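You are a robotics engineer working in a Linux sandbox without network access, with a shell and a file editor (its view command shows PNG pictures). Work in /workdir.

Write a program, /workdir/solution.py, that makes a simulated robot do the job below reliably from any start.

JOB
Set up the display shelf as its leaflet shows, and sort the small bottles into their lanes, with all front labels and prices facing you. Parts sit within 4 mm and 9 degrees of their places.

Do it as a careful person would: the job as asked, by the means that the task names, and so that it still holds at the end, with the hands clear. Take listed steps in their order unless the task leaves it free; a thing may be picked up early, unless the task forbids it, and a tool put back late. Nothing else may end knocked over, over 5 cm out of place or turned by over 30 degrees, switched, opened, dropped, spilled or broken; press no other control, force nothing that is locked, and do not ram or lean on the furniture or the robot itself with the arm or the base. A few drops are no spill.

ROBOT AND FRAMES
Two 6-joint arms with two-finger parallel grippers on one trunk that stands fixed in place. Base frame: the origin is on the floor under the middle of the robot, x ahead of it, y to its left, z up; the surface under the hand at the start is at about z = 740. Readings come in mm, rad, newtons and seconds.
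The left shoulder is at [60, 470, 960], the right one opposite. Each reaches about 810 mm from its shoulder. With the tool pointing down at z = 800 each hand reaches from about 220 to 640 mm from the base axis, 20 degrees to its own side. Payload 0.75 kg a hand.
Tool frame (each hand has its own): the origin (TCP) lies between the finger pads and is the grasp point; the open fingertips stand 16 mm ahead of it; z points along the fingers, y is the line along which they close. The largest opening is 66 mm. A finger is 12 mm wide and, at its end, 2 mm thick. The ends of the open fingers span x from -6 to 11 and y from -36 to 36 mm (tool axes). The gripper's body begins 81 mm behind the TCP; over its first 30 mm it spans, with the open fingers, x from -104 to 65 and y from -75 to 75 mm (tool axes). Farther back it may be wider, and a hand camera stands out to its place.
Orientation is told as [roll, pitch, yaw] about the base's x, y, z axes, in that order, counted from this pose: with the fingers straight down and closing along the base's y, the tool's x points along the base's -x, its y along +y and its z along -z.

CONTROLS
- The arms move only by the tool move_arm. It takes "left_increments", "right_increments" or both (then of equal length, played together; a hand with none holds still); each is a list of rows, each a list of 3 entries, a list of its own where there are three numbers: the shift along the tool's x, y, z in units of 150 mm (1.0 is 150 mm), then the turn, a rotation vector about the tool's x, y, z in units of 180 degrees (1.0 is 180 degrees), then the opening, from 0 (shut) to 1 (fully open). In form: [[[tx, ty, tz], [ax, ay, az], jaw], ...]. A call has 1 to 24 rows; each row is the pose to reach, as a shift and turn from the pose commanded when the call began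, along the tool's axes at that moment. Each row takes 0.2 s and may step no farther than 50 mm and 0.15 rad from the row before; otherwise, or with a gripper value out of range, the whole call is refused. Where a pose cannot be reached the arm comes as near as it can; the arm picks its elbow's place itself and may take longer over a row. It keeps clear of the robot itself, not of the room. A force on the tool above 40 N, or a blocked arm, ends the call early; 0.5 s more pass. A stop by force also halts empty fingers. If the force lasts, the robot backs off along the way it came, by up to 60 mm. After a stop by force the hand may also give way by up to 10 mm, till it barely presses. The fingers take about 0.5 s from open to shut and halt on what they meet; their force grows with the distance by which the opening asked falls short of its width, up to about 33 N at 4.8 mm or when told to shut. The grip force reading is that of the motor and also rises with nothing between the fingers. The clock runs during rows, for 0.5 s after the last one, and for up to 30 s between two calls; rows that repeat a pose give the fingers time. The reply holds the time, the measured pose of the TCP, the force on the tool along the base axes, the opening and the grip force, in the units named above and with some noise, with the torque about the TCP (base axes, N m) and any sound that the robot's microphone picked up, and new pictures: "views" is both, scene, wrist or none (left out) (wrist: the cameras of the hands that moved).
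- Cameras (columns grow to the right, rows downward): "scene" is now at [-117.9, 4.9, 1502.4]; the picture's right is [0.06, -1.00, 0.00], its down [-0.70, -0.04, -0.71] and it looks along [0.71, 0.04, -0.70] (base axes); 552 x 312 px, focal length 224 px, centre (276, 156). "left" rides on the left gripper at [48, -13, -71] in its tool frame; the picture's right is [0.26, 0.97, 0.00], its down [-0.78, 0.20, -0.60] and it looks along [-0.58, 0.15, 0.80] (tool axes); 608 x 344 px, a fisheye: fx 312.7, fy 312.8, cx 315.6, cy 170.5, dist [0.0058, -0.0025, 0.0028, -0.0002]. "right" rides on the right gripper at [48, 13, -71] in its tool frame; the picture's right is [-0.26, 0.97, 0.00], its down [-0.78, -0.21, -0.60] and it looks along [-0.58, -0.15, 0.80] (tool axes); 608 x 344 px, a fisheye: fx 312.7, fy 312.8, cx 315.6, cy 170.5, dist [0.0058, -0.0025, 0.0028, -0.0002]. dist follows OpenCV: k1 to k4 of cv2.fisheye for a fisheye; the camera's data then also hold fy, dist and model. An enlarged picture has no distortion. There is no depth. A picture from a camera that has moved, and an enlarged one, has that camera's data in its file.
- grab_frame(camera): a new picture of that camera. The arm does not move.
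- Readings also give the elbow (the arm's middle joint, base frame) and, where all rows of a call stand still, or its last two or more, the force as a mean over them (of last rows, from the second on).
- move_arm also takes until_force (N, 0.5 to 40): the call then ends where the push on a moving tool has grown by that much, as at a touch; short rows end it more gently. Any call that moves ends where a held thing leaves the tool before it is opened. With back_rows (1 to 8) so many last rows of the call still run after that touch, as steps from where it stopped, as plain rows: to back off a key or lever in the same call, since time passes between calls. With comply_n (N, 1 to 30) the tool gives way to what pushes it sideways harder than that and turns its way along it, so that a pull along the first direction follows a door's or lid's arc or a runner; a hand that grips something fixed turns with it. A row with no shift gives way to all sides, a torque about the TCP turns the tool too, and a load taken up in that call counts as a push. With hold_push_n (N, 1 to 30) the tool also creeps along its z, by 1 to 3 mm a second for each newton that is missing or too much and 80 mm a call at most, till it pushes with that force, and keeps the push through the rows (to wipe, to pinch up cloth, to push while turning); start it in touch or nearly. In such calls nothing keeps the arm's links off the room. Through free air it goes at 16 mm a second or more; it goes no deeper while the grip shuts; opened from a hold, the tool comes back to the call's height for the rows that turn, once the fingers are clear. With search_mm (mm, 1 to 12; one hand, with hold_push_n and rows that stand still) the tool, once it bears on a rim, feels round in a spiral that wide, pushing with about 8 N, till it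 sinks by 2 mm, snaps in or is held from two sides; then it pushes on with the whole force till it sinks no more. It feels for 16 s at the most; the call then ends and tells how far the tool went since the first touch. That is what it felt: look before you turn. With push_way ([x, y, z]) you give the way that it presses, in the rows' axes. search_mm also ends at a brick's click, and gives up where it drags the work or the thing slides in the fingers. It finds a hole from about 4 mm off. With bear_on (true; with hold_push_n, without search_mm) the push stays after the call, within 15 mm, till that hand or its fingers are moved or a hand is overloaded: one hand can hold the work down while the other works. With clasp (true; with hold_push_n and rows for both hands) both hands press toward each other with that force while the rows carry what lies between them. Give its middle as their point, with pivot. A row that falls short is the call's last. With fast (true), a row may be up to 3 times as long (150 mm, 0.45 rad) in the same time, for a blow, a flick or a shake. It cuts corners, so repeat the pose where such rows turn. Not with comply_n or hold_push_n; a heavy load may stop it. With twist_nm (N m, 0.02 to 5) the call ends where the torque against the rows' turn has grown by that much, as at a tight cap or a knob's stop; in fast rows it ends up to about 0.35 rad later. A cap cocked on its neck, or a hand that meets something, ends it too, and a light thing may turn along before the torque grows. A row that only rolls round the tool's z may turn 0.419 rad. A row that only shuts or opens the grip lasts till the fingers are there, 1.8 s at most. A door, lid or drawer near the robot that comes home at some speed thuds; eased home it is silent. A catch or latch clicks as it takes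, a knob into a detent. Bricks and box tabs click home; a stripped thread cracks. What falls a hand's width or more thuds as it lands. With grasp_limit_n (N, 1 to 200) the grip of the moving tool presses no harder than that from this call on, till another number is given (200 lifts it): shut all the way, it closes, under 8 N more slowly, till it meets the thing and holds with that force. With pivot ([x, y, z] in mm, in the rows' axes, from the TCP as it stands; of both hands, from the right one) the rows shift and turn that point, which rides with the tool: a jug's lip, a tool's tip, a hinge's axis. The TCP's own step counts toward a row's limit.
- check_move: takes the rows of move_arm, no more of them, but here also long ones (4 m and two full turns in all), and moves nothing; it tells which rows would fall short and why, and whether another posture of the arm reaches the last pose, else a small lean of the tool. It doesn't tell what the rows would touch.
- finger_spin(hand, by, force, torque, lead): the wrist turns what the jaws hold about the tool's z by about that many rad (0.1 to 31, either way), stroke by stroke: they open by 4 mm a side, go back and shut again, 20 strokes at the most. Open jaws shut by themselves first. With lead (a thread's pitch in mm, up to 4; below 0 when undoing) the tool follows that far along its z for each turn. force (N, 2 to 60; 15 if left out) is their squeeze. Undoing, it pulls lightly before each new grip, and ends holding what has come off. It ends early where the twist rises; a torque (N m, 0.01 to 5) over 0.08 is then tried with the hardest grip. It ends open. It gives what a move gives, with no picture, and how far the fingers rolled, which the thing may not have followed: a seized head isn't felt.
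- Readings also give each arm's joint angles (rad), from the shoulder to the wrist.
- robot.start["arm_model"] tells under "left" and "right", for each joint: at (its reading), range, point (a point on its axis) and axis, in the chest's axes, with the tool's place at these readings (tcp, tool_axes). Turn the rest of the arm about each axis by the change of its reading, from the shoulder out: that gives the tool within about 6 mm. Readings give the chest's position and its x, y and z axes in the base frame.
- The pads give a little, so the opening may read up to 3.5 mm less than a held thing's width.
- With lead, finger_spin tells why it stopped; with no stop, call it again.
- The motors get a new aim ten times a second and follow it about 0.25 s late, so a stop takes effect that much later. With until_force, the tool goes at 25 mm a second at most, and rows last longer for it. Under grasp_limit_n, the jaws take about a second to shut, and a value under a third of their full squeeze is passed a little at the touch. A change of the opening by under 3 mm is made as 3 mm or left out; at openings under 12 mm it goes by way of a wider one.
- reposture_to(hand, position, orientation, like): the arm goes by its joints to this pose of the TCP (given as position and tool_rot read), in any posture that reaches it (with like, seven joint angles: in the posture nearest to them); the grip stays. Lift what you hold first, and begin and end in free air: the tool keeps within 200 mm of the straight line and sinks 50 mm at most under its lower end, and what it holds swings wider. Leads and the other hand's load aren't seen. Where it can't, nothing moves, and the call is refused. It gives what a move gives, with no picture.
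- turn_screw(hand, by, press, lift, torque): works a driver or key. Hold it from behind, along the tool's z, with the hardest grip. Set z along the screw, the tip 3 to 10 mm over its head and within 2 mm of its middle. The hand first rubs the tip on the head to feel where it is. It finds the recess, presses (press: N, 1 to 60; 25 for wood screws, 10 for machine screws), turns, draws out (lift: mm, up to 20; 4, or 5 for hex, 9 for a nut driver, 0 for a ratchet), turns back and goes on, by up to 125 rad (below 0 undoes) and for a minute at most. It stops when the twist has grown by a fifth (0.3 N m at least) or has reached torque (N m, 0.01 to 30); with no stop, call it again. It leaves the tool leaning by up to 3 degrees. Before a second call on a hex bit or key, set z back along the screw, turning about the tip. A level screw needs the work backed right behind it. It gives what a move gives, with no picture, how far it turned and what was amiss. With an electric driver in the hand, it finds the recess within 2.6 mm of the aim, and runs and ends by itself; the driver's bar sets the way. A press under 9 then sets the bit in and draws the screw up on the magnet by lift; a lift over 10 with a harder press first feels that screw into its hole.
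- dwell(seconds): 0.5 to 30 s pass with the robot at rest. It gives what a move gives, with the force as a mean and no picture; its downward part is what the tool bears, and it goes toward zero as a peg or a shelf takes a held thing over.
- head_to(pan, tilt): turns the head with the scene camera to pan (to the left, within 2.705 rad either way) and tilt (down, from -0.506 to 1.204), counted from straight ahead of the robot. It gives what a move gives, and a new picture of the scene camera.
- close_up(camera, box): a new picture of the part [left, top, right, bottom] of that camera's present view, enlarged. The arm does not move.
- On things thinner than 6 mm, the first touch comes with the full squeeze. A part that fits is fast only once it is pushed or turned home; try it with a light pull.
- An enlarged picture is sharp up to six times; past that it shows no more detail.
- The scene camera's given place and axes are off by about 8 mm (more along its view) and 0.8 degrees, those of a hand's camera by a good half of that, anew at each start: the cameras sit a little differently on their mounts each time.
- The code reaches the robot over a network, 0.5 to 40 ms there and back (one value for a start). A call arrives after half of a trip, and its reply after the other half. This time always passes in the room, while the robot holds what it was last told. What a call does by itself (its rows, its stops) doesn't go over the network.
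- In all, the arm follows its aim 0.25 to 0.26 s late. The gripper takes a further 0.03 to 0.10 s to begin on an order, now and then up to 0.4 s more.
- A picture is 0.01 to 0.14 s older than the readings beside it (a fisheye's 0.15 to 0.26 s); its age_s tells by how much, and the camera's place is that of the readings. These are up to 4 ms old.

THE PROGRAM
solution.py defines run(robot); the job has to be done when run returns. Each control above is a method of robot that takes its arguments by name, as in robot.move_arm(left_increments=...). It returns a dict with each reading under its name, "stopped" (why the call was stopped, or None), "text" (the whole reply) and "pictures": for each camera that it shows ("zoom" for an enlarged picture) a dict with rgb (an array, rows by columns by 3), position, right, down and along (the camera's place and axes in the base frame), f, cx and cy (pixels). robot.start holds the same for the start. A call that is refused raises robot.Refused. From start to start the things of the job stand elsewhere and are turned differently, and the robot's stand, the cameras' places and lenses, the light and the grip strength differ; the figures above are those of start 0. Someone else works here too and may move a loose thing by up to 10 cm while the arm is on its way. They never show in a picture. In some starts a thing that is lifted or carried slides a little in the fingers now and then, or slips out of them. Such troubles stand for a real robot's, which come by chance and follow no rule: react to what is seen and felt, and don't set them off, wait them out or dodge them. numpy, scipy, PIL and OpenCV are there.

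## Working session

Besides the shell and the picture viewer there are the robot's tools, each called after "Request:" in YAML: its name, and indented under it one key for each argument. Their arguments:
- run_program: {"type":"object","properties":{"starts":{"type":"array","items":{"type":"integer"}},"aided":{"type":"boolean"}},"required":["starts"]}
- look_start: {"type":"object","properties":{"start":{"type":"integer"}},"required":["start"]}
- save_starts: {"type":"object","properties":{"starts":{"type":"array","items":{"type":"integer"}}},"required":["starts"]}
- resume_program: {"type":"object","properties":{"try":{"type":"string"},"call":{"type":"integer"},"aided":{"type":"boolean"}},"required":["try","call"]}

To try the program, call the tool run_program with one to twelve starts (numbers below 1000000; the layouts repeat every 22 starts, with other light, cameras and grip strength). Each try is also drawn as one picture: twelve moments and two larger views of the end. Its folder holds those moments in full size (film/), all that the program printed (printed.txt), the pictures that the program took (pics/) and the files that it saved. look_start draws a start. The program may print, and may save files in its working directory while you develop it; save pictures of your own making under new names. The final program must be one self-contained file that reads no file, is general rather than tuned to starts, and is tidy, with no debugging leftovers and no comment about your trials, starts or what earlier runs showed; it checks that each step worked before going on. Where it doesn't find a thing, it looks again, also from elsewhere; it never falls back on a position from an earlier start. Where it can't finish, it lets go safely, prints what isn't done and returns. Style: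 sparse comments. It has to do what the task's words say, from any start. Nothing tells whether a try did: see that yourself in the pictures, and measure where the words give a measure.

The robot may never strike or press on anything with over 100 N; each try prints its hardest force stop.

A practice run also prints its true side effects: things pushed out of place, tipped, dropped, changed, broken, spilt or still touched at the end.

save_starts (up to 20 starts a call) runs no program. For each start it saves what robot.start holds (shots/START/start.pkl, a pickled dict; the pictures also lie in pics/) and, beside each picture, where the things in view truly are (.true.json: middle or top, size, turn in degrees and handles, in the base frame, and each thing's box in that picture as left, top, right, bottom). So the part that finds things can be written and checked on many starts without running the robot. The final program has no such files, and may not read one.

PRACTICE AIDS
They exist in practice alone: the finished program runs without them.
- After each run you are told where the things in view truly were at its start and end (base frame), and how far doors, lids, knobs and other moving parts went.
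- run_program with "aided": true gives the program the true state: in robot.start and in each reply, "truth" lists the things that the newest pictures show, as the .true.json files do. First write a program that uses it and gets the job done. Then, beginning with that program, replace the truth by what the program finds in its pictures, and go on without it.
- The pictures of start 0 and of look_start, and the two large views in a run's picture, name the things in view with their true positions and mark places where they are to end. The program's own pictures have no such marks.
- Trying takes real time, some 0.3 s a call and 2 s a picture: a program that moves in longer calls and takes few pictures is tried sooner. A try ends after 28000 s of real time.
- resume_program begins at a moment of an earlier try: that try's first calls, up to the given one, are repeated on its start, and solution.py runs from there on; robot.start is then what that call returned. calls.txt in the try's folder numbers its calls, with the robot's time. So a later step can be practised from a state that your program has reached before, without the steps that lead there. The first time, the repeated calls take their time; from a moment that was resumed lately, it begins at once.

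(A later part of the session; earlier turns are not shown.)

View /workdir/m.png

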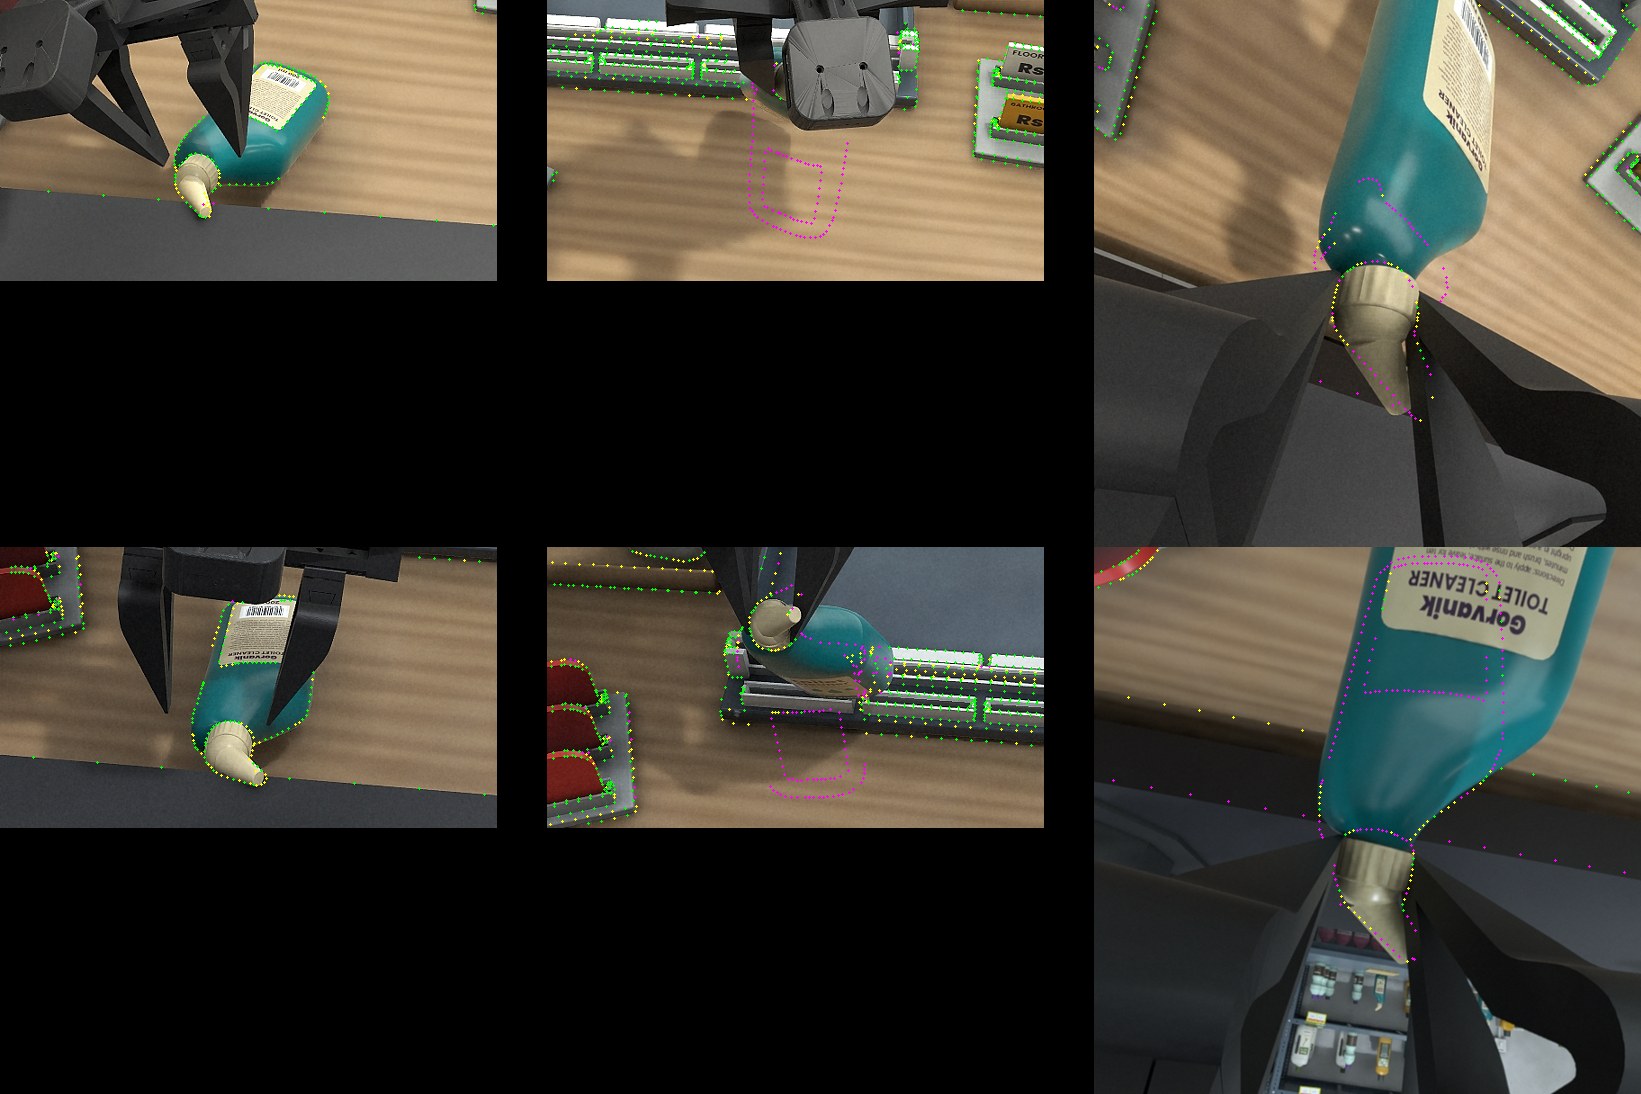

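```bash
cd /workdir; cat src/f_site.py
```

```text
# ---------------------------------------------------------------- what stands where

UPRIGHT = spread(1, 1, 0.02, 0.005, 0.005, 1)
SLOT_PLAY, BOTTLE_PLAY = spread(0.7, 0.7, 0.2, 0.1, 3, 0.6), spread(300, 300, 0.3, 0.1, 0.1, 300)
SLOT_APPROACH, TABLE_APPROACH = [(0, 0, 30), (0, 0, 17)], [(0, 0, 30), (0, 0, 6)]
LANE_APPROACH = [(-25, -10, 75), (-5, 0, 66), (-5, 0, 19), (0, 0, 17), (0, 0, 4)]
SHELF_SLOTS = {
    "divider stand": ([pose(DIVIDER_X, y - LANE / 2, DECK) @ about("z", np.pi / 2) for y in LANES[:-1]],
                      [(-5, 0, 46), (-4, 0, 16), (-0.5, 0, 15)]),
    "guard stand": ([pose(0, 0, DECK)], [(-3, 0, 72), (-1, 0, 42), (0, 0, 29)]),
    "ticket stand": ([pose(TICKET_X, y, DECK) for y in LANES], SLOT_APPROACH)}
ROUND_TURNS = np.arange(-180, 180, 1.5) * DEG


class Part(Frame):
    """A loose thing of the job. Its doubt is how unsure the turn of a round one is."""

    def __init__(self, belief, kind, local, sigma, parent=None):
        super().__init__(belief, local, sigma, parent, kind.shape, kind.name)
        self.kind, self.doubt, self.origin = kind, np.pi, None

    @property
    def fallen(self):
        return not isinstance(self.parent, Hand) and self.T[2, 2] < np.cos(16 * DEG)


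def turns_on(z, degrees):
    return [pose(z=z) @ about("z", angle * DEG) for angle in degrees]


def inside_any(things, shape, T):
    middle = apply(T, shape.corners.mean(0))
    spots = [(apply(inv(thing.T), middle), thing.shape) for thing in things]
    return any(((spot > other.low - 8) & (spot < other.high + 8)).all() for spot, other in spots)


class Site:
    """The estimate of the work place, and the looks that keep it up to date."""

    def __init__(self, robot):
        self.robot, self.belief = robot, Belief()
        self.arms = [Arm(robot, side, self.belief) for side in ("left", "right")]
        self.lenses = dict(robot.start["pictures"], **robot.head_to(pan=0.08, tilt=0.82)["pictures"])
        self.camera = Frame(self.belief, camera_pose(self.lenses["scene"]), spread(6, 6, 10, 0.6, 0.6, 0.6),
                            name="scene")
        self.platform = Frame(self.belief, pose(z=TABLE_Z), UPRIGHT * (9, 1, 1, 1, 1, 0.7), None, PLATFORM, "platform")
        self.fixtures, self.parts = {"platform": self.platform}, []
        self.order, self.bare, self.shelved = None, [], set()

    def things(self, *but):
        return [thing for thing in [*self.fixtures.values(), *self.parts] if thing not in but]

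    def bodies(self, camera, but=None):
        found = [(thing.shape, thing.T) for thing in self.things(but)]
        for arm in self.arms:
            found += [(arm.hand.shape, arm.hand.T)] + ([] if camera is arm.camera else arm.bodies())
        return found

    def landmarks(self):
        return [fixture for name, fixture in self.fixtures.items() if name == "shelf" or name in STANDS]

    def lacks(self, kind):
        return STOCK.count(kind) - sum(part.kind is kind for part in self.parts)

    def slots(self, kind):
        """The seats that take a kind of plate: those of the shelf, from the left, then those of its stand."""
        name = next(name for name in STANDS if kind in STANDS[name][2])
        places, approach = SHELF_SLOTS[name]
        seats = [Seat(self.fixtures.get("shelf"), place, approach, SLOT_PLAY) for place in places]
        seats += [Seat(self.fixtures.get(name), pose(x, y, STAND_FLOOR), SLOT_APPROACH, SLOT_PLAY)
                  for x, y in STANDS[name][3]]
        return [seat for seat in seats if seat.holder]

    def is_free(self, T, but=None):
        return all(apart(part.T, T)[0] > 15 for part in self.parts if part is not but)

    def close_up(self, camera, box):
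        picture = self.robot.close_up(camera=camera.name, box=[int(round(side)) for side in box])["pictures"]["zoom"]
        return Shot(picture, camera)

    def scene_box(self, points):
        whole = Shot(self.lenses["scene"], self.camera)
        pixels = whole.pixels(apply(inv(self.camera.T), points))
        size = whole.size * np.clip((np.ptp(pixels, axis=0) / whole.size).max(), 1 / 6, 1)
        return np.clip((pixels.min(0) + pixels.max(0) - size) / 2, 0, whole.size - size), size

    def scene_shot(self, *things, border=12):
        points = np.vstack([apply(thing.T, thing.shape.skin[::3]) for thing in things])
        corner, size = self.scene_box(np.vstack([points + border, points - border]))
        self.camera.loosen(spread(0.08, 0.08, 0.15, 0.006, 0.006, 0.006))
        return self.close_up(self.camera, np.r_[corner, corner + size])

    def closer(self, view, thing, border=25):
        return self.scene_shot(thing, border=border) if view.camera is self.camera else view

    def hand_shot(self, arm):
        """A wide view past the fingers; the pause lets the camera's delay pass."""
        time.sleep(0.25)
        lens = self.lenses[arm.side]
        box = np.array([-0.74, -0.32, 0.74, -0.14]) * lens["f"] + 2 * [lens["cx"], lens["cy"]]
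        return self.close_up(arm.camera, box)

    def hand_look(self, arm):
        """A hand's picture, after it has corrected that hand's pose by the landmarks in it."""
        shot = self.hand_shot(arm)
        if self.landmarks():
            self.fit(shot, self.landmarks(), 0.55)
        return shot

    def overview(self):
        """One picture of the whole table, joined from four enlarged ones."""
        corner, size = self.scene_box(np.array(list(itertools.product((300, 760), (-480, 660), (720, 930)))))
        tiles = [self.close_up(self.camera, np.r_[corner + size * 0.49 * at, corner + size * (0.51 + 0.49 * at)])
                 for at in np.array([(0, 0), (1, 0), (0, 1), (1, 1)])]
        first = tiles[0]
        joined = np.full((*(first.size[::-1] * 1.94).astype(int), 3), np.nan, np.float32)
        for tile in tiles:
            scale = first.f / tile.f
            placed = cv2.warpAffine(tile.rgb, np.c_[np.eye(2) * scale, first.centre - tile.centre * scale],
                                    joined.shape[1::-1], borderValue=3 * [np.nan])
            both = np.isfinite(joined + placed)
            joined = np.where(np.isnan(joined), placed * (joined[both].sum() + 1) / (placed[both].sum() + 1), joined)
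        cx, cy = first.centre + 0.5
        return Shot(dict(rgb=np.nan_to_num(joined), f=first.f, cx=cx, cy=cy), self.camera)

    def fit(self, shot, things, least=0.45):
        return fit(shot, things, lambda: self.bodies(shot.camera), least)

    def surface(self, shot, part):
        return shot.surface([(part.shape, part.T)] + self.bodies(shot.camera, part))

    def spot(self, shots, part, wider, centre=np.eye(4), least=0.45):
        """Fits a part to pictures, if need be ever farther from its estimate. None means that it is hidden."""
        before, best, kept, fallen = self.belief.save(), 0.0, None, part.fallen
        for reach, needed in ((0, least), (1, 0.55), (3, 0.6)):
            part.loosen(wider * reach, centre)
            shares = [share for share in [self.fit(shot, [part], 0.52) for shot in shots] if share is not None]
            if not reach:
                views = len(shares)
            if not views:
                return None
            share = sum(shares) / max(views, len(shares))
            if self.is_free(part.T, part) and (fallen or not part.fallen) and share > max(needed, best + 0.03 * reach):
                best, kept = share, self.belief.save()
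            self.belief.restore(before)
            if best > 0.92 - 0.2 * reach:
                break
        if kept:
            self.belief.restore(kept)
            for shot in shots if part.kind.round else []:
                self.read_label(shot, part)
        return bool(kept)

    def read_label(self, shot, part):
        """Turns a round bottle's estimate as its label shows, weighed against what was known."""
        points, tone = self.surface(shot, part)
        square = (unit(points * (1, 1, 0)) * unit(apply(inv(part.T), shot.camera.T[:3, 3]) - points)).sum(1) > 0.2
        odds = label_odds(part.shape, points[square], tone[square], ROUND_TURNS)
        odds *= np.exp(-0.5 * (ROUND_TURNS / part.doubt) ** 2) + 1e-4
        turn = ROUND_TURNS[odds.argmax()]
        part.spin(turn)
        part.doubt = max(np.sqrt(np.average(2 - 2 * np.cos(ROUND_TURNS - turn), weights=odds)), 4 * DEG)

    def read_price(self, shot, ticket):
        """Turns a ticket's estimate round unless its printed side is where the picture has it."""
        points, tone = self.surface(shot, ticket)
        price = tone[(np.abs(points[:, 1:] - (0, 23.5)) < (24, 7.5)).all(1)].mean(1)
        if len(price) > 30 and (price.std() > 0.15) != (apply(inv(ticket.T), shot.camera.T[:3, 3])[0] < 0):
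            ticket.spin(np.pi)

    def search(self, view, upset=False):
        """Looks in a view for all that is not found yet; tells whether everything now is."""
        if "shelf" not in self.fixtures:
            self.find_fixture(view, "shelf", SHELF, range(-42, 43, 3))
        if "leaflet" not in self.fixtures:
            self.find_leaflet(view)
        places = self.fallen_places(view) if upset else []
        self.find_fallen(view, places, 0.75)
        self.find_bottles(view)
        self.find_fallen(view, places, 0.68)
        for name, (_, _, kinds, _) in STANDS.items():
            if any(map(self.lacks, kinds)):
                self.find_stand(view, name)
                self.find_plates(view, kinds, self.fixtures.get(name))
                if self.shelved.intersection(kinds):
                    self.find_plates(view, kinds, self.fixtures["shelf"])
        if view.camera is self.camera:
            self.fit(view, [self.platform], 0.3)
            self.find_bare_table(view)
        return {"shelf", "leaflet"} <= set(self.fixtures) and not any(map(self.lacks, STOCK))

    def find_fixture(self, view, name, shape, degrees):
        """Adds a fixture at the best fitting of the places that look like it; gives the picture that confirms it."""
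        places = [T for _, T in detect(view, shape, turns_on(TABLE_Z, degrees), 25)
                  if not inside_any(self.fixtures.values(), shape, T)]
        before, best = self.belief.save(), (0.3, None)
        fixture = self.fixtures[name] = Frame(self.belief, np.eye(4), UPRIGHT, None, shape, name)
        start = self.belief.save()
        for T in places[:6]:
            fixture.reset(T, UPRIGHT * (12, 12, 1, 1, 1, 6))
            share = self.fit(view, [fixture], 0.3) or 0
            if share > best[0] + 0.05:
                best = share, self.belief.save()
            self.belief.restore(start)
        if best[1]:
            self.belief.restore(best[1])
            fixture.loosen(UPRIGHT)
            shot = self.closer(view, fixture)
            if (self.fit(shot, [fixture]) or 0) > 0.6:
                return shot
        del self.fixtures[name]
        return self.belief.restore(before)

    def find_leaflet(self, view):
        """Finds the leaflet, and reads the order of the lanes from its plan."""
        shot = self.find_fixture(view, "leaflet", LEAFLET, range(-30, 31, 3))
        if shot:
            page = inv(shot.camera.T) @ self.fixtures["leaflet"].T @ LEAFLET_PAGE
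            cell = np.array([(0, y, z + row) for y in range(-8, 9) for z in range(-5, 6) for row in PLAN_ROWS])
            lanes = [shot.colours(shot.pixels(apply(page, cell + (0, y, 0)))).mean(0) for y in PLAN_LANES]
            tops = [np.average([colour for _, colour in kind.shape.lofts[:2]], 0, (3, 1)) for kind in BOTTLES]
            misses = log_colour(np.array(lanes))[:, None] - log_colour(np.array(tops))
            self.order = linear_sum_assignment(misses.var(2) + 0.1 * misses.mean(2) ** 2)[1]

    def find_stand(self, view, name):
        """Searches for a stand, unless it still is where it was."""
        (_, _, kinds, slots), stand = STANDS[name], self.fixtures.get(name)
        if stand:
            if (self.fit(self.closer(view, stand), [stand]) or 1) > 0.4:
                return
            self.parts = [part for part in self.parts if part.parent is not stand]
            del self.fixtures[name]
        bare = stand_shape(*STANDS[name])
        plates = [loft for x, y in slots for loft in moved(kinds[0].shape.lofts, x, y, STAND_FLOOR)]
        full = self.lacks(kinds[0]) == len(slots)
        filled = Shape(*bare.lofts, *((rings, colour if full else None) for rings, colour in plates), slack=bare.slack)
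        if self.find_fixture(view, name, filled, np.arange(-90, 90, 500 / bare.high[1])):
            self.fixtures[name].shape = bare

    def find_plates(self, view, kinds, holder):
        """Tries the missing ones of these kinds in a holder's free slots, matched to them by colour."""
        missing = [kind for kind in dict.fromkeys(kinds) for _ in range(self.lacks(kind))]
        seats = [seat for seat in self.slots(kinds[0]) if seat.holder is holder and self.is_free(seat.T)]
        shot = missing and seats and self.closer(view, holder, 55)
        while missing and seats:
            bodies = [(kinds[0].shape, seat.T) for seat in seats]
            faces = [shot.surface([body] + bodies + self.bodies(shot.camera)) for body in bodies]
            pairs = linear_sum_assignment([[colour_misfit(kind.shape, *face) for kind in missing] for face in faces])
            parts = [Part(self.belief, missing[k], seats[at].local, SLOT_PLAY, holder) for at, k in zip(*pairs)]
            seats = [seat for at, seat in enumerate(seats) if at not in pairs[0]]
            self.parts += parts
            for part in parts:
                if not self.spot([shot], part, SLOT_PLAY):
                    self.parts.remove(part)
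                    continue
                missing.remove(part.kind)
                if part.kind in TICKETS:
                    self.read_price(shot, part)

    def find_bottles(self, view):
        known, rests = len(self.parts), turns_on(TABLE_Z + TRAY_FLOOR, range(0, 360, 30))
        places = [(kind, *at) for kind in filter(self.lacks, BOTTLES) for at in detect(view, kind.shape, rests, 5)]
        for least in (0.66, 0.56):
            for kind, _, T in sorted(places, key=lambda place: -place[1]):
                if self.lacks(kind) and not inside_any(self.parts, kind.shape, T):
                    poses = [T @ turn for turn in turns_on(0, (0,) if kind.round else range(0, 360, 60))]
                    self.try_part(view, kind, poses, spread(7, 7, 0.5, 0.02, 0.02, 1 if kind.round else 18), least)
        found = self.parts[known:]
        for part in found:
            group = [other for other in found if apart(other.T, part.T)[0] < 220]
            if len(group) > 4 and not inside_any(self.fixtures.values(), TRAY, part.T):
                feet = np.array([other.T[:2, 3] for other in group])
                across = np.linalg.svd(feet - feet.mean(0))[2][1]
                T = pose(*feet.mean(0), TABLE_Z) @ about("z", np.arctan2(across[1], across[0]))
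                tray = Frame(self.belief, T, UPRIGHT * (5, 5, 1, 1, 1, 3), None, TRAY, f"tray {len(self.fixtures)}")
                self.fixtures[tray.name] = tray
                self.fit(self.closer(view, tray), [tray], 0.3)
        for part in found:
            self.parts.remove(part)
            turns = turns_on(self.floor_at(part.T) - part.T[2, 3], (0,) if part.kind.round else (0, 180))
            self.try_part(view, part.kind, [part.T @ turn for turn in turns], spread(4, 4, 0.5, 0.02, 0.02, 6), 0.5)

    def fallen_places(self, view):
        """The places that look most like a missing bottle that lies or leans."""
        places = []
        for kind in filter(self.lacks, BOTTLES):
            shape = kind.shape
            leans = [about("y", lean * DEG) @ pose(z=-shape.high[2] / 2) for lean in np.linspace(-90, 90, 9) if lean]
            rests = [turn @ T for T in leans
                     for turn in turns_on(TABLE_Z - apply(T, shape.skin)[:, 2].min(), range(0, 360, 12))]
            places += [(kind, T) for _, T in detect(view, shape, rests, 200) if not inside_any(self.parts, shape, T)][:10]
        return places

    def find_fallen(self, view, places, least):
        for kind, T in places:
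            if self.lacks(kind) and not inside_any(self.parts, kind.shape, T):
                poses = [T @ turn for turn in turns_on(0, (0,) if kind.round else range(0, 360, 90))]
                part = self.try_part(view, kind, poses, spread(9, 9, 9, 9, 9, 1 if kind.round else 20), least)
                if part and part.T[2, 2] > np.cos(4 * DEG):
                    self.parts.remove(part)
                elif part:
                    self.ground(part, view.camera.T[:3, 3])

    def ground(self, part, eye):
        """Shifts an estimate along the line of sight till it rests on what is under it."""
        poses = np.array([pose(*unit(eye - part.T[:3, 3]) * step) @ part.T for step in range(-10, 26)])
        clear = Relief(self.fixtures.values()).clears(poses, part.shape.skin, 0)
        part.reset(poses[clear.argmax()] if clear.any() else part.T, spread(0.5, 0.5, 0.5, 0.5, 0.5, 2))

    def floor_at(self, T):
        for fixture in self.fixtures.values():
            spot, shape = (inv(fixture.T) @ T)[:2, 3], fixture.shape
            if shape in (TRAY, SHELF) and ((spot > shape.low[:2]) & (spot < shape.high[:2])).all():
                return TABLE_Z + (TRAY_FLOOR if shape is TRAY else DECK)
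        return TABLE_Z

    def try_part(self, view, kind, poses, sigma, least):
        """Adds a part at the best of some rough poses, if enough of its edges show there."""
        before = self.belief.save()
        part = Part(self.belief, kind, poses[0], sigma)
        self.parts.append(part)
        shot, outcomes = self.closer(view, part), []
        start = self.belief.save()
        for T in poses:
            part.reset(T, 0 * sigma)
            part.loosen(sigma, pose(z=kind.shape.high[2] / 2))
            share = self.fit(shot, [part]) or 0
            if share > least and not inside_any(self.parts[:-1], kind.shape, part.T):
                misfit = colour_misfit(kind.shape, *self.surface(shot, part))
                outcomes.append((share - 0.5 * misfit, self.belief.save()))
            self.belief.restore(start)
        if not outcomes:
            self.parts.remove(part)
            return self.belief.restore(before)
        self.belief.restore(max(outcomes, key=lambda outcome: outcome[0])[1])
        if kind.round:
            self.read_label(shot, part)
        return part

    def find_bare_table(self, view):
        """Places before the shelf that show the table's wood all round."""
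        places = np.array(list(itertools.product(range(230, 351, 20), range(-300, 301, 20), [TABLE_Z])))
        patch = np.array(list(itertools.product(range(-40, 41, 10), range(-40, 41, 10), [0])))
        pixels = view.pixels(apply(inv(view.camera.T), places[:, None] + patch))
        wood = likeness(view.colours(pixels, balanced(view.rgb)), WOOD) > 0.15
        self.bare = places[wood.mean(1) > 0.9]
```

```bash
cd /workdir; cat src/c_vision.py src/c_wide.py
```

```text
# ---------------------------------------------------------------- fitting models to pictures

def log_colour(rgb):
    return np.log(rgb + np.float32(14))


class Shot:
    """An enlarged picture, and the frame of the camera that took it."""

    def __init__(self, picture, camera):
        self.rgb = np.asarray(picture["rgb"], np.float32)
        self.f, self.centre = picture["f"], np.array([picture["cx"], picture["cy"]]) - 0.5
        self.size = np.array(self.rgb.shape[1::-1])
        self.camera, self.smooth = camera, cv2.GaussianBlur(self.rgb, (0, 0), 0.7)

    def pixels(self, points):
        return points[..., :2] / np.maximum(points[..., 2:], 1.0) * self.f + self.centre

    def inside(self, pixels, margin=3):
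        return ((pixels > margin) & (pixels < self.size - 1 - margin)).all(-1)

    def colours(self, pixels, image=None):
        image, flat = self.rgb if image is None else image, np.float32(pixels).reshape(1, -1, 2)
        found = [cv2.remap(image, flat[:, first:first + 30000], None, cv2.INTER_LINEAR, borderMode=cv2.BORDER_REPLICATE)
                 for first in range(0, flat.shape[1], 30000)]
        return np.hstack(found).reshape(*pixels.shape[:-1], 3)

    def cast(self, pixels, bodies):
        """What the models show at these pixels: depth, colour (nan if unknown) and the body's index."""
        eye = self.camera.T
        rays = np.c_[(pixels - self.centre) / self.f, np.ones(len(pixels))]
        depth = (TABLE_Z - 3 - eye[2, 3]) / np.minimum(rays @ eye[2, :3], -0.01)
        on_table = (np.abs(apply(eye, rays * depth[:, None])[:, :2] - (470, 60)) < (310, 540)).all(1)
        colour = np.where(on_table[:, None], np.array(WOOD, float), np.nan)
        owner = np.full(len(pixels), -1)
        u, v = pixels.T
        for index, (shape, T) in enumerate(bodies):
            seen = inv(eye) @ T
            boxes = apply(seen, shape.boxes)
            flat = self.pixels(boxes)
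            low, high = flat.min(1), flat.max(1)
            near = boxes[..., 2].min(1) < 1
            low[near], high[near] = -1e5, 1e5
            shown = np.flatnonzero((boxes[..., 2].max(1) > 1) & (high > 0).all(1) & (low < self.size).all(1))
            origin = inv(seen)[:3, 3]
            for k in shown:
                at = np.flatnonzero((u > low[k, 0]) & (u < high[k, 0]) & (v > low[k, 1]) & (v < high[k, 1]))
                if not len(at):
                    continue
                normals, offsets, paint = shape.solids[k]
                slope = rays[at] @ (seen[:3, :3] @ normals.T) + 1e-12
                reach = (offsets - normals @ origin) / slope
                entries = np.where(slope < 0, reach, -1e9)
                entry = entries.max(1)
                hit = (entry < np.where(slope > 0, reach, 1e9).min(1)) & (entry > 12) & (entry < depth[at])
                at = at[hit]
                depth[at], owner[at] = entry[hit], index
                colour[at] = np.nan if paint is None else paint
                if shape.patches:
                    colour[at] = shape.printed(origin + rays[at] @ seen[:3, :3] * depth[at, None], paint)
                rise = (normals @ T[2, :3])[entries[hit].argmax(1)]
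                colour[at] *= (0.64 + np.maximum(0.36 * rise, 0.2 * rise))[:, None]
        return depth, colour, owner

    def surface(self, bodies):
        """Points of the first body, in its own axes, that show clear of its outline, and their log colours."""
        shape, T = bodies[0]
        seen = inv(self.camera.T) @ T
        box = self.pixels(apply(seen, shape.corners)).clip(0, self.size - 1)
        step, scale = np.ptp(box, axis=0).max() / 120 + 0.01, self.f / norm(seen[:3, 3])
        grid = np.stack(np.meshgrid(*(np.arange(a, b + step, step) for a, b in zip(box.min(0), box.max(0)))), -1)
        depth, _, owner = (a.reshape(*grid.shape[:2], -1) for a in self.cast(grid.reshape(-1, 2), bodies))
        shown = distance_transform_edt(np.pad(owner[..., 0] == 0, 1))[1:-1, 1:-1] * step > 2 * scale
        points = apply(inv(seen), np.dstack([(grid - self.centre) / self.f * depth, depth]))
        colours = self.colours(grid, cv2.GaussianBlur(self.rgb, (0, 0), max(0.6 * scale, 0.5)))
        return points[shown], log_colour(colours[shown])


class Outline:
    """Points on the visible edges of some bodies, with the change of colour expected across each."""

    def __init__(self, shot, targets, bodies, gap=5.0, most=900):
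        self.shot, self.bodies, parts = shot, bodies, []
        self.shades = np.unique(np.float32([-1, 1]) * min(shape.shading for shape, _ in targets))[:, None, None]
        for index, (shape, T) in enumerate(targets):
            seen = inv(shot.camera.T) @ T
            ends, faces = apply(seen, shape.edges[:, :2]), shape.edges[:, 2:] @ seen[:3, :3].T
            facing = (faces * ends.mean(1, keepdims=True)).sum(2) < 0
            ends = ends[((facing[:, 0] != facing[:, 1]) | (shape.creases & facing[:, 0])) & (ends[..., 2].max(1) > 15)]
            length = np.minimum(norm(np.diff(shot.pixels(ends), axis=1)[:, 0], axis=1), 900)
            count = np.where(length > 2 * gap, 2 * (length / 2 / gap) ** 0.7, length / gap)
            count = np.diff(np.floor(np.r_[0, np.cumsum(count)])).astype(int)
            edge = np.repeat(np.arange(len(ends)), count)
            share = (np.arange(len(edge)) - (np.cumsum(count) - count)[edge] + 0.7) / (count[edge] + 0.4)
            along = ends[edge, 1] - ends[edge, 0]
            parts.append(np.c_[ends[edge, 0] + along * share[:, None], unit(along), np.full(len(edge), index)])
        rows = np.vstack(parts)
        rows = rows[(rows[:, 2] > 15) & shot.inside(shot.pixels(rows[:, :3]))]
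        rows = rows[np.random.default_rng(0).permutation(len(rows))[:3 * most]]
        self.points, self.target = rows[:, :3], rows[:, 6].astype(int)
        self.pixels = shot.pixels(self.points)
        self.normals = unit(shot.pixels(self.points + rows[:, 3:6]) - self.pixels) @ [[0, 1], [-1, 0]]
        self.change, nearest = self.expected(0.8, slice(None))
        depth = self.points[:, 2]
        keep = np.flatnonzero((norm(self.change, axis=1) > 0.22) & (nearest > depth - 5 - 6 * depth / shot.f))[:most]
        for field in ("points", "target", "pixels", "normals", "change"):
            setattr(self, field, getattr(self, field)[keep])

    def expected(self, width, some):
        pixels, sides = np.tile(self.pixels[some], (2, 1)), np.vstack([self.normals[some], -self.normals[some]])
        depth, colour, _ = self.shot.cast(pixels + sides * width, self.bodies)
        unknown = np.isnan(colour[:, 0])
        if unknown.any():
            colour[unknown] = self.shot.colours((pixels + sides * (width + 8))[unknown], self.shot.smooth)
        tone = log_colour(colour).reshape(2, -1, 3)
        return (tone[0] - tone[1]) * ~unknown.reshape(2, -1, 1).all(0), depth.reshape(2, -1).min(0)

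    def motion(self, twists):
        """The points' shifts in the camera's axes for each direction of the state."""
        own = twists[self.target]
        return own[:, :3] + np.cross(own[:, 3:], self.points[:, :, None], axis=1)

    def across(self, motion):
        """The same, as pixels across the edges."""
        rays = self.points[:, :2] / self.points[:, 2:]
        flat = (motion[:, :2] - rays[:, :, None] * motion[:, 2:]) * (self.shot.f / self.points[:, 2, None, None])
        return (flat * self.normals[:, :, None]).sum(1)

    def search(self, motion):
        """Coarse-to-fine random search of the prior; gives some good, distinct states."""
        rng, some = np.random.default_rng(1), slice(0, 260)
        across = self.across(motion)
        power = across.T @ across / len(across)
        width = np.clip(np.sqrt(np.trace(power)) / 2.5, 1.5, 20)
        states = rng.normal(size=(2500 if width > 3 else 600, len(power))) * 1.2
        states[0] = 0
        tone = log_colour(self.shot.rgb)
        points, motion = self.points[some].astype(np.float32), motion[some].astype(np.float32)
        while True:
            image = cv2.GaussianBlur(tone, (0, 0), width * 0.5)
            change = self.expected(width, some)[0] if width > 1.5 else self.change[some]
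            gauge = (change / (norm(change, axis=1, keepdims=True) ** 2 + 0.1)).astype(np.float32)
            side = self.normals[some] * width
            scatter = np.linalg.cholesky(inv(2 * np.eye(len(power)) + power / (0.6 * width) ** 2))
            for scale in (1.0, 0.6, 0.6):
                shifts = (states.astype(np.float32) @ motion.reshape(-1, len(power)).T).reshape(len(states), -1, 3)
                pixels = self.shot.pixels(points + shifts)
                step = self.shot.colours(pixels + side, image) - self.shot.colours(pixels - side, image)
                match = np.tanh(2 * np.einsum("knc,nc->kn", step, gauge)).sum(1)
                score = match / max((norm(change, axis=1) > 0.2).sum(), 30) - 0.003 * (states ** 2).sum(1)
                best = distinct(states[np.argsort(-score)[:200]], power, 0.5 * width, 24)
                parents = best[(len(best) * rng.random(500) ** 2).astype(int)]
                states = np.vstack([best, parents + scale * rng.normal(size=parents.shape) @ scatter.T])
            if width <= 1.5:
                return distinct(best, power, 1.5, 4)
            width = max(width / 2, 1.5)

    def measure(self, pixels, reach):
        """The offset across each edge, from these pixels to the picture's edge, and how clear that is."""
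        steps = np.arange(-reach - 2, reach + 2.01, 0.5)
        strip = self.shot.colours(pixels[:, None] + self.normals[:, None] * steps[:, None], self.shot.smooth)
        changes = self.change + self.shades
        lines = (strip * (unit(changes) / (strip.mean(1) + 14))[:, :, None]).sum(3)
        slope = (lines[..., 4:] - lines[..., :-4]).max(0)
        left, mid, right = slope[:, :-2], slope[:, 1:-1], slope[:, 2:]
        clarity = np.clip((mid - 0.025) / (0.22 * norm(changes, axis=2).min(0).clip(0.22, 1.5)[:, None]), 0, None)
        merit = np.where((mid >= left) & (mid > right), clarity / (1 + clarity), 0)
        merit *= np.exp(-0.5 * (steps[3:-3] / reach) ** 2)
        at = np.arange(len(pixels)), merit.argmax(1)
        fine = 0.25 * (right[at] - left[at]) / np.maximum(2 * mid[at] - left[at] - right[at], 1e-6)
        weight = np.minimum(clarity[at], 1) * (merit[at] > 0.15) * self.shot.inside(pixels)
        return steps[3:-3][at[1]] + np.clip(fine, -0.25, 0.25), weight

    def refine(self, motion, state, prior, slack, reaches):
        """Robust least squares from a state; gives it, its information and each point's agreement."""
        across = self.across(motion)
        noise = np.hypot(0.35, slack[self.target] * self.shot.f / self.points[:, 2])
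        worth = np.minimum(40 / np.bincount(self.target)[self.target], 0.35) / noise ** 2
        for reach in reaches:
            offset, weight = self.measure(self.shot.pixels(self.points + motion @ state), reach)
            aim = offset + across @ state
            for tolerance in (reach, reach / 2, reach / 4):
                agree = weight / (1 + ((aim - across @ state) / np.maximum(tolerance, 2 * noise)) ** 2) ** 2
                weighted = across.T * agree * worth
                information = np.eye(len(state)) + weighted @ across
                state = np.linalg.solve(information, weighted @ aim + prior)
        return state, information, weight * np.exp(-0.5 * ((aim - across @ state) / (0.6 + 1.5 * noise)) ** 2)


def distinct(states, power, gap, most):
    spots = states @ np.linalg.cholesky(power + 1e-9 * np.eye(len(power)))
    free, chosen = np.ones(len(states), bool), []
    while free.any() and len(chosen) < most:
        chosen.append(free.argmax())
        free &= norm(spots - spots[chosen[-1]], axis=1) > gap
    return states[chosen]


def fit(shot, things, bodies, least):
    """Fits things to a picture and, if that share of their edges agrees, takes it into the estimate.

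    bodies() lists all that may show. Gives the share that agrees, less a toll for a surprising fit,
    or None if too little is in view.
    """
    belief, camera = shot.camera.belief, shot.camera
    scale = np.array([1, 1, 1, 200, 200, 200])[:, None]
    rows = np.array([adjoint(inv(camera.T)) @ (thing.jacobian() - camera.jacobian()) for thing in things])
    basis = belief.basis(np.vstack(rows * scale))
    twists, slack = rows @ basis, np.array([thing.shape.slack for thing in things])
    before = [frame.local for frame in belief.frames]
    total, share = np.zeros(basis.shape[1]), None
    for lap in range(3):
        outline = Outline(shot, [(thing.shape, thing.T) for thing in things], bodies())
        if len(outline.points) < 14 or not len(total):
            share = None
            break
        motion = outline.motion(twists)
        starts = [0 * total] + ([] if lap else list(outline.search(motion)))
        tries = [outline.refine(motion, start, -total, slack, (3, 2) if lap else (4, 2.5)) for start in starts]
        step, information, agree = max(tries, key=lambda t: t[2].mean() - 0.003 * ((t[0] + total) ** 2).sum())
        belief.shift(basis @ step)
        total, share = total + step, agree.mean()
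        if lap and np.abs(outline.across(motion) @ step).mean() < 0.5:
            break
    if share is not None and share >= least:
        belief.cov -= basis @ (np.eye(len(total)) - inv(information)) @ basis.T
    else:
        for frame, local in zip(belief.frames, before):
            frame.local = local
    return share and share - np.clip(0.003 * (total @ total - len(total)), 0, 0.15)


def unshaded(values, points, level=0.0):
    """Values at points of a surface, less their mean and their smooth trend; level keeps some of the mean."""
    trends = np.c_[np.ones(len(points)), (points - points.mean(0)) / 20]
    return values - values @ trends @ inv(trends.T @ trends + len(points) * np.diag([level, 0.1, 0.1, 0.1])) @ trends.T


def colour_misfit(shape, points, tone):
    low = points[:, 2] < 118
    if low.sum() < 30:
        return 0.3
    misses = tone[low] - log_colour(shape.printed(points[low], shape.lofts[0][1]))
    misses += (unshaded(misses.mean(1), points[low], 0.03) - misses.mean(1))[:, None]
    return np.log1p((misses ** 2).mean(1) / 0.1).mean()


def label_odds(shape, points, tone, turns):
    """How likely each further turn of a round bottle is, by the lettering round it."""
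    band = (points[:, 2] > shape.patches[0][2] + 2.5) & (points[:, 2] < shape.patches[0][3] - 3)
    points, cells = points[band], len(np.unique(points[band] // 5, axis=0))
    if cells < 15:
        return np.ones(len(turns))
    seen = unshaded(tone[band].mean(1), points)
    wanted = [log_colour(shape.printed(apply(about("z", -turn), points), BLACK)).mean(1) for turn in turns]
    wanted = unshaded(np.array(wanted), points)
    gain = np.clip(wanted @ seen / ((wanted ** 2).sum(1) + 1e-9), 0.6, 1.4)
    misfits = ((seen - gain[:, None] * wanted) ** 2).mean(1) + 0.002
    return (misfits.min() / misfits) ** (cells / 6)


# ---------------------------------------------------------------- finding things anywhere on the table

def likeness(rgb, colour, leeway=1.0):
    wanted = log_colour(np.asarray(colour, np.float32))
    miss = log_colour(rgb) - wanted
    tint = miss.std(-1) / (0.045 + 0.3 * wanted.std(-1))
    return np.exp(-0.5 * (tint ** 2 + (miss.mean(-1) / 0.4) ** 2) / leeway ** 2)


def balanced(rgb):
    """The picture as it would be with the table in its usual colour."""
    sample, gain = rgb[::4, ::4].reshape(-1, 3), np.ones(3)
    for leeway in (0.6, 0.5, 0.4, 0.4, 0.4):
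        gain = WOOD / np.average(sample + 1, axis=0, weights=likeness(sample * gain, WOOD, leeway) + 1e-9)
    return (rgb * gain.clip(0.55, 1.8)).astype(np.float32)


def detect(shot, shape, rests, most):
    """Places on the table where the picture has the edges of a shape in one of its resting poses, best first."""
    eye, stress = shot.camera.T, np.float32(np.eye(3) - 0.2)
    ray = eye[:3, :3] @ np.r_[(shot.size / 2 - shot.centre) / shot.f, 1]
    middle = (eye[:3, 3] + ray * (TABLE_Z - eye[2, 3]) / min(ray[2], -0.3)).clip((350, -250, 0), (520, 370, 0))
    grid = np.mgrid[160:860:5, -650:800:5, 0:1].reshape(3, -1).T
    grid = grid[shot.inside(shot.pixels(apply(inv(eye), grid + (0, 0, TABLE_Z))))]
    width = 3 * shot.f / norm(eye[:3, 3] - middle - (0, 0, TABLE_Z))
    tone, found = cv2.GaussianBlur(log_colour(shot.rgb) @ stress, (0, 0), width / 2), []
    for rest in rests:
        body = [(shape, pose(*middle) @ rest)]
        outline = Outline(shot, body, body, gap=2.0, most=200)
        if len(outline.points) < 14 or not len(grid):
            continue
        change, places = np.float32(outline.expected(width, slice(None))[0] @ stress), grid
        change /= norm(change, axis=1, keepdims=True) + 0.1
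        for count, kept in ((14, 6000), (45, 500), (200, 100)):
            pixels = shot.pixels(outline.points[:count, None] + (places - middle) @ eye[:3, :3]).astype(np.float32)
            side = np.float32(outline.normals[:count, None] * width)
            step = shot.colours(pixels + side, tone) - shot.colours(pixels - side, tone)
            strength = np.sqrt(step ** 2 @ np.ones(3, np.float32) + 0.02)
            scores = ((step @ change[:count, :, None])[..., 0] / strength).mean(0)
            order = np.argsort(-scores)[:kept]
            places = places[order]
        found += [(score, pose(*place) @ rest) for score, place in zip(scores[order], places)]
    chosen = []
    for score, T in sorted(found, key=lambda entry: -entry[0]):
        if len(chosen) < most and all(norm(T[:2, 3] - other[:2, 3]) > 25 for _, other in chosen):
            chosen.append((score, T))
    return chosen
```

```bash
cd /workdir; for s in 1 2; do echo "== $s"; ./ev.sh 027_start$s "PICK|PRINT|SEARCH|TEXT|SLID" 150 | tail -22; done; cat dev/fall3.py dev/fall4.py dev/fromsnap.py; grep -n "def upright" -A8 src/*.py; grep -n "def cap_grasps" -B1 -A22 src/b_models.py
```

```text
== 1
[46 13] SEARCH 10011 True 8 set() [0 1 2 3]
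[64 76] PICK left toilet cleaner [527 442 744 -0 -0 4] tool z [0.02, -0.34, -0.94] x [0.07, -0.94, 0.34] at [0 15 145] room 0.43
[87 106] PICK left toilet cleaner [528 441 744 -0 -0 5] tool z [0.03, -0.34, -0.94] x [0.08, -0.94, 0.34] at [0 15 145] room 0.43
[110 130] PICK left toilet cleaner [529 441 744 -0 -0 6] tool z [0.04, -0.34, -0.94] x [0.09, -0.93, 0.34] at [0 15 145] room 0.43
[138 163] PICK left toilet cleaner [290 98 740 -0 -0 0] tool z [0.0, -0.34, -0.94] x [0.0, -0.94, 0.34] at [0 15 145] room 0.45
[146 172] PRINT Tr TIP toilet cleaner [291 97 771]
[150 180] PRINT Trouble: tipped.
[166 194] SEARCH 10165 True 8 set() [0 1 2 3]
[166 194] PICK FALLEN left toilet cleaner [306 95 758 4 -54 2] tool z [-0.58, -0.01, -0.81] x [0.81, 0.07, -0.58] at [10 9 144] room 0.47
[172 222] TEXT None ["left hand out of reach, approached as far as the arm can: row 7 (row 7: the arm would meet the robot's body; short by 3.0 mm and
[173 222] PRINT Trouble: the left arm refused a move: it found no way there; nothing moved.
[181 232] PRINT Trouble: no toilet cleaner can be brought in the back of lane 1.
[185 232] PRINT Trouble: no toilet cleaner can be brought in the back of lane 1.
[189 232] PRINT Trouble: no toilet cleaner can be brought in the back of lane 1.
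[193 232] PRINT Trouble: no toilet cleaner can be brought in the back of lane 1.
[197 232] PRINT Trouble: no toilet cleaner can be brought in the back of lane 1.
[201 232] PICK FALLEN left toilet cleaner [308 95 755 3 -55 2] tool z [-0.58, -0.01, -0.82] x [0.82, 0.07, -0.58] at [10 9 144] room 0.47
[207 253] TEXT None ["left hand out of reach, approached as far as the arm can: row 6 (row 6: the arm would meet the robot's body; short by 6.0 mm and
[208 253] PRINT Trouble: the left arm refused a move: it found no way there; nothing moved.
[208 253] PRINT Stopped: the toilet cleaner does not get in the back of lane 1.
[212 263] PRINT Not done: the toilet cleaner in the back of lane 1, the bathroom cleaner in the back of lane 2, the bleach in the back of lane 3, the 
== 2
[286 380] PRINT Trouble: tipped.
[302 390] SEARCH 10301 True 8 set() [0 1 2 3]
[302 390] PICK FALLEN left bathroom cleaner [291 220 770 92 -57 83] tool z [0.18, 0.17, -0.97] x [-0.42, 0.9, 0.08] at [10 3 162] room 0.37
[317 431] SLID [-2.3 4.5 1.2 1.1 3.6 1.7]
[334 453] PICK left bathroom cleaner [291 80 740 0 0 -31] tool z [-0.25, -0.4, -0.88] x [0.46, 0.75, -0.47] at [0 0 166] room 0.52
[363 484] SLID [-0.2 4.3 0.2 1.7 0.1 0 ]
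[368 490] PICK left bleach [558 606 744 0 -0 133] tool z [0.02, 0.47, -0.88] x [-0.03, -0.88, -0.47] at [-0 0 182] room 0.38
[389 524] SLID [0.3 -0.1 0.2 -0.2 -0.2 2.9]
[395 529] SLID [-2.2 1.6 -0 0.5 0.8 -3 ]
[400 535] PICK left bleach [290 80 740 0 0 -62] tool z [-0.42, -0.39, -0.82] x [-0.6, -0.56, 0.57] at [-2 7 178] room 0.48
[411 554] PRINT Tr TIP bleach [289 79 770]
[415 564] PRINT Trouble: tipped.
[433 575] SEARCH 10430 True 8 set() [0 1 2 3]
[433 575] PRINT Trouble: no bleach can be brought in the back of lane 3.
[439 575] PRINT Trouble: no bleach can be brought in the back of lane 3.
[445 575] PRINT Trouble: no bleach can be brought in the back of lane 3.
[451 575] PRINT Trouble: no bleach can be brought in the back of lane 3.
[457 575] PRINT Trouble: no bleach can be brought in the back of lane 3.
[463 575] PRINT Trouble: no bleach can be brought in the back of lane 3.
[469 575] PRINT Trouble: no bleach can be brought in the back of lane 3.
[469 575] PRINT Stopped: the bleach does not get in the back of lane 3.
[469 575] PRINT Not done: the bleach in the back of lane 3, the floor cleaner in the back of lane 4.
from fromsnap import *
for a in sys.argv[1:]:
    run,i=a.split(':'); job=from_snap(run,int(i)); s=job.site; d=pickle.load(open(f'/workdir/runs/{run}/snap/{i}.pkl','rb'))
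    for p in [p for p in s.parts if p.fallen]:
        k=p.kind; c=apply(p.T,(0,0,85)); t=min(d['truth'],key=lambda t:norm(c-t['centre']))
        sk=apply(p.T,k.shape.skin)-(0,0,740); h=job.plan(p); print(h and (h.arm.side,round(h.cost,1)))
        print(a,'cap',apply(p.T,k.cap),'axis',p.T[:3,2],'est-true',c-t['centre'],'plat dist',PLATFORM.distance(sk).min().round(1),'true',PLATFORM.distance(sk-c+t['centre']).min().round(1),sk[PLATFORM.distance(sk).argmin()]-c+t['centre'])
        rel=Relief(s.things(p)); rows=[]
        for arm,spin,tilt in itertools.product(s.arms,range(0,360,15),range(-135,136,15)):
            g=cap_grasps(k.cap,[(spin,tilt)])[0]; H=p.T@g
            if abs(H[2,1])<.75 and H[2,2]<-.4 and arm.solve(H[None])[1][0]>.02:
                own=k.shape.distance(apply(g,np.vstack([PALM.skin,finger_shape(k.thickness+8).skin]))).min()
                rows.append((abs(H[2,1])<.45 and H[2,2]<-.55,own>1.2,*[rel.admits(arm,H[None],finger_shape(o).skin,m)[0] for o in (48,36) for m in (2,0)],rel.clears(H[None],PALM.skin,2)[0]))
        R=np.array(rows).reshape(-1,7); print('  ',len(R),R.sum(0),R[R[:,0]&R[:,1]].sum(0) if len(R) else '')
from fromsnap import *
job=from_snap('023_start223',10540); s=job.site; rel=Relief(s.things()); k=BOTTLES[int(sys.argv[1])]
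for y in (0,140,-150):
    out=[]
    for h in range(0,360,15):
        for lean in range(18,91,2):
            T=pose(298,y,741)@about('z',h*DEG)@pose(k.shape.high[0])@about('y',lean*DEG)@pose(-k.shape.high[0])@about('z',np.pi*(h%2))
            if not rel.clears(T[None],k.shape.skin,0)[0]: break
        p=Part(s.belief,k,T,np.zeros(6)); s.parts.append(p); hop=job.plan(p); s.parts.remove(p)
        out.append('%d:%s'%(lean,'%.0f'%hop.cost if hop else 'X(%d)'%h))
    print(k.name,y,*out,flush=True)
from plansim import *
def from_snap(run,i):
    st=pickle.load(open('/workdir/shots/0/start.pkl','rb')); job=Job(Fake(st)); s=job.site; B=s.belief; Z=np.zeros(6)
    d=pickle.load(open(f'/workdir/runs/{run}/snap/{i}.pkl','rb')); fr=[]
    for n,T in d['things']:
        if n in KINDS: s.parts.append(Part(B,KINDS[n],T,Z)); fr.append(s.parts[-1])
        else: s.fixtures[n]=Frame(B,T,Z,None,shape_of(n),n); fr.append(s.fixtures[n])
    for a,(side,T,w,_,held) in zip(s.arms,d['arms']):
        a.hand.q=d['q'][side][0]; a.hand.shape=finger_shape(w); a.width=w
        for _ in range(3): a.hand.pin(None,T,spread(.1,.1,.1,.02,.02,.02))
        if held is not None: p=a.held=fr[held]; p.origin=seat_under(p); p.reset(inv(a.hand.T)@p.T,Z,a.hand)
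    s.order=[0,1,2,3]; s.bare=np.array(list(itertools.product(range(230,351,20),range(-300,301,20),[TABLE_Z])))
    job.steps=job.leaflet_steps()
    for st in job.steps: st.part=next((p for p in s.parts if p.kind is st.kind and st.met_by(p,4,8)),None)
    return job
src/a_geom.py:75:def upright(T):
src/a_geom.py-76-    turn = unit(np.cross(T[:3, 2], (0, 0, 1))) * np.arccos(min(T[2, 2], 1))
src/a_geom.py-77-    return pose(*T[:3, 3], turn=turn) @ pose(*-T[:3, 3]) @ T
src/a_geom.py-78-
src/a_geom.py-79-
src/a_geom.py-80-def apart(A, B):
src/a_geom.py-81-    """The distance and the angle between poses."""
src/a_geom.py-82-    cosine = ((A[..., :3, :3] * B[..., :3, :3]).sum((-1, -2)) - 1) / 2
src/a_geom.py-83-    return norm(A[..., :3, 3] - B[..., :3, 3], axis=-1), np.arccos(np.clip(cosine, -1, 1))
142-
143:def cap_grasps(cap, turns):
144-    return pose(*cap) @ [about("z", spin * DEG) @ about("y", -tilt * DEG) for spin, tilt in turns] @ DOWN @ pose(*-PADS)
145-
146-
147-def bottle(name, origin, cap, thickness, lofts, labels, lettering, spins=range(0, 360, 15)):
148-    """Bottles are held by the cap, with the tool spun round it and tilted. The origin is told from the middle."""
149-    turns = np.array(list(itertools.product(spins, (-35, -20, 0, 15, 28, 38, 46, 54, 62, 70))))
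150-    grasps = cap_grasps(cap, turns)
151-    shape = Shape(*lofts, labels=labels, lettering=lettering, slack=0.4, shading=0.3)
152-    return Kind(name, shape, grasps, grasps, (turns[:, 1] / 50) ** 2, thickness, 0.22, False, np.array(cap), origin)
153-
154-
155-DIVIDER = plate("divider", slab(160, 55, 2, 14.5, RED), 0.04, (-50, -25, 0, 25, 50), (12, 24), reversible=True)
156-GUARD = plate("front guard", slab(322, 40, 0.5, 0.5, GLASS), 0.06, range(-140, 141, 28), (10, 15), 24, reversible=True)
157-TICKETS = [plate(name + " ticket", slab(64, 46, 0.5, 0.5, colour), 0.015, (-18, 0, 18), (11, 18))
158-           for name, colour in (("toilet cleaner", (35, 115, 120)), ("bathroom cleaner", (205, 140, 40)),
159-                                ("bleach", (150, 205, 155)), ("floor cleaner", (225, 212, 188)))]
160-STANDS = {"divider stand": (44.8, 95.3, [DIVIDER] * 3, [(-34, 0), (0, 0), (34, 0)]),
161-          "ticket stand": (44.6, 94.9, TICKETS, list(itertools.product((-24, 24), (-48, 48)))),
162-          "guard stand": (25.0, 174.4, [GUARD], [(0, 0)])}
```

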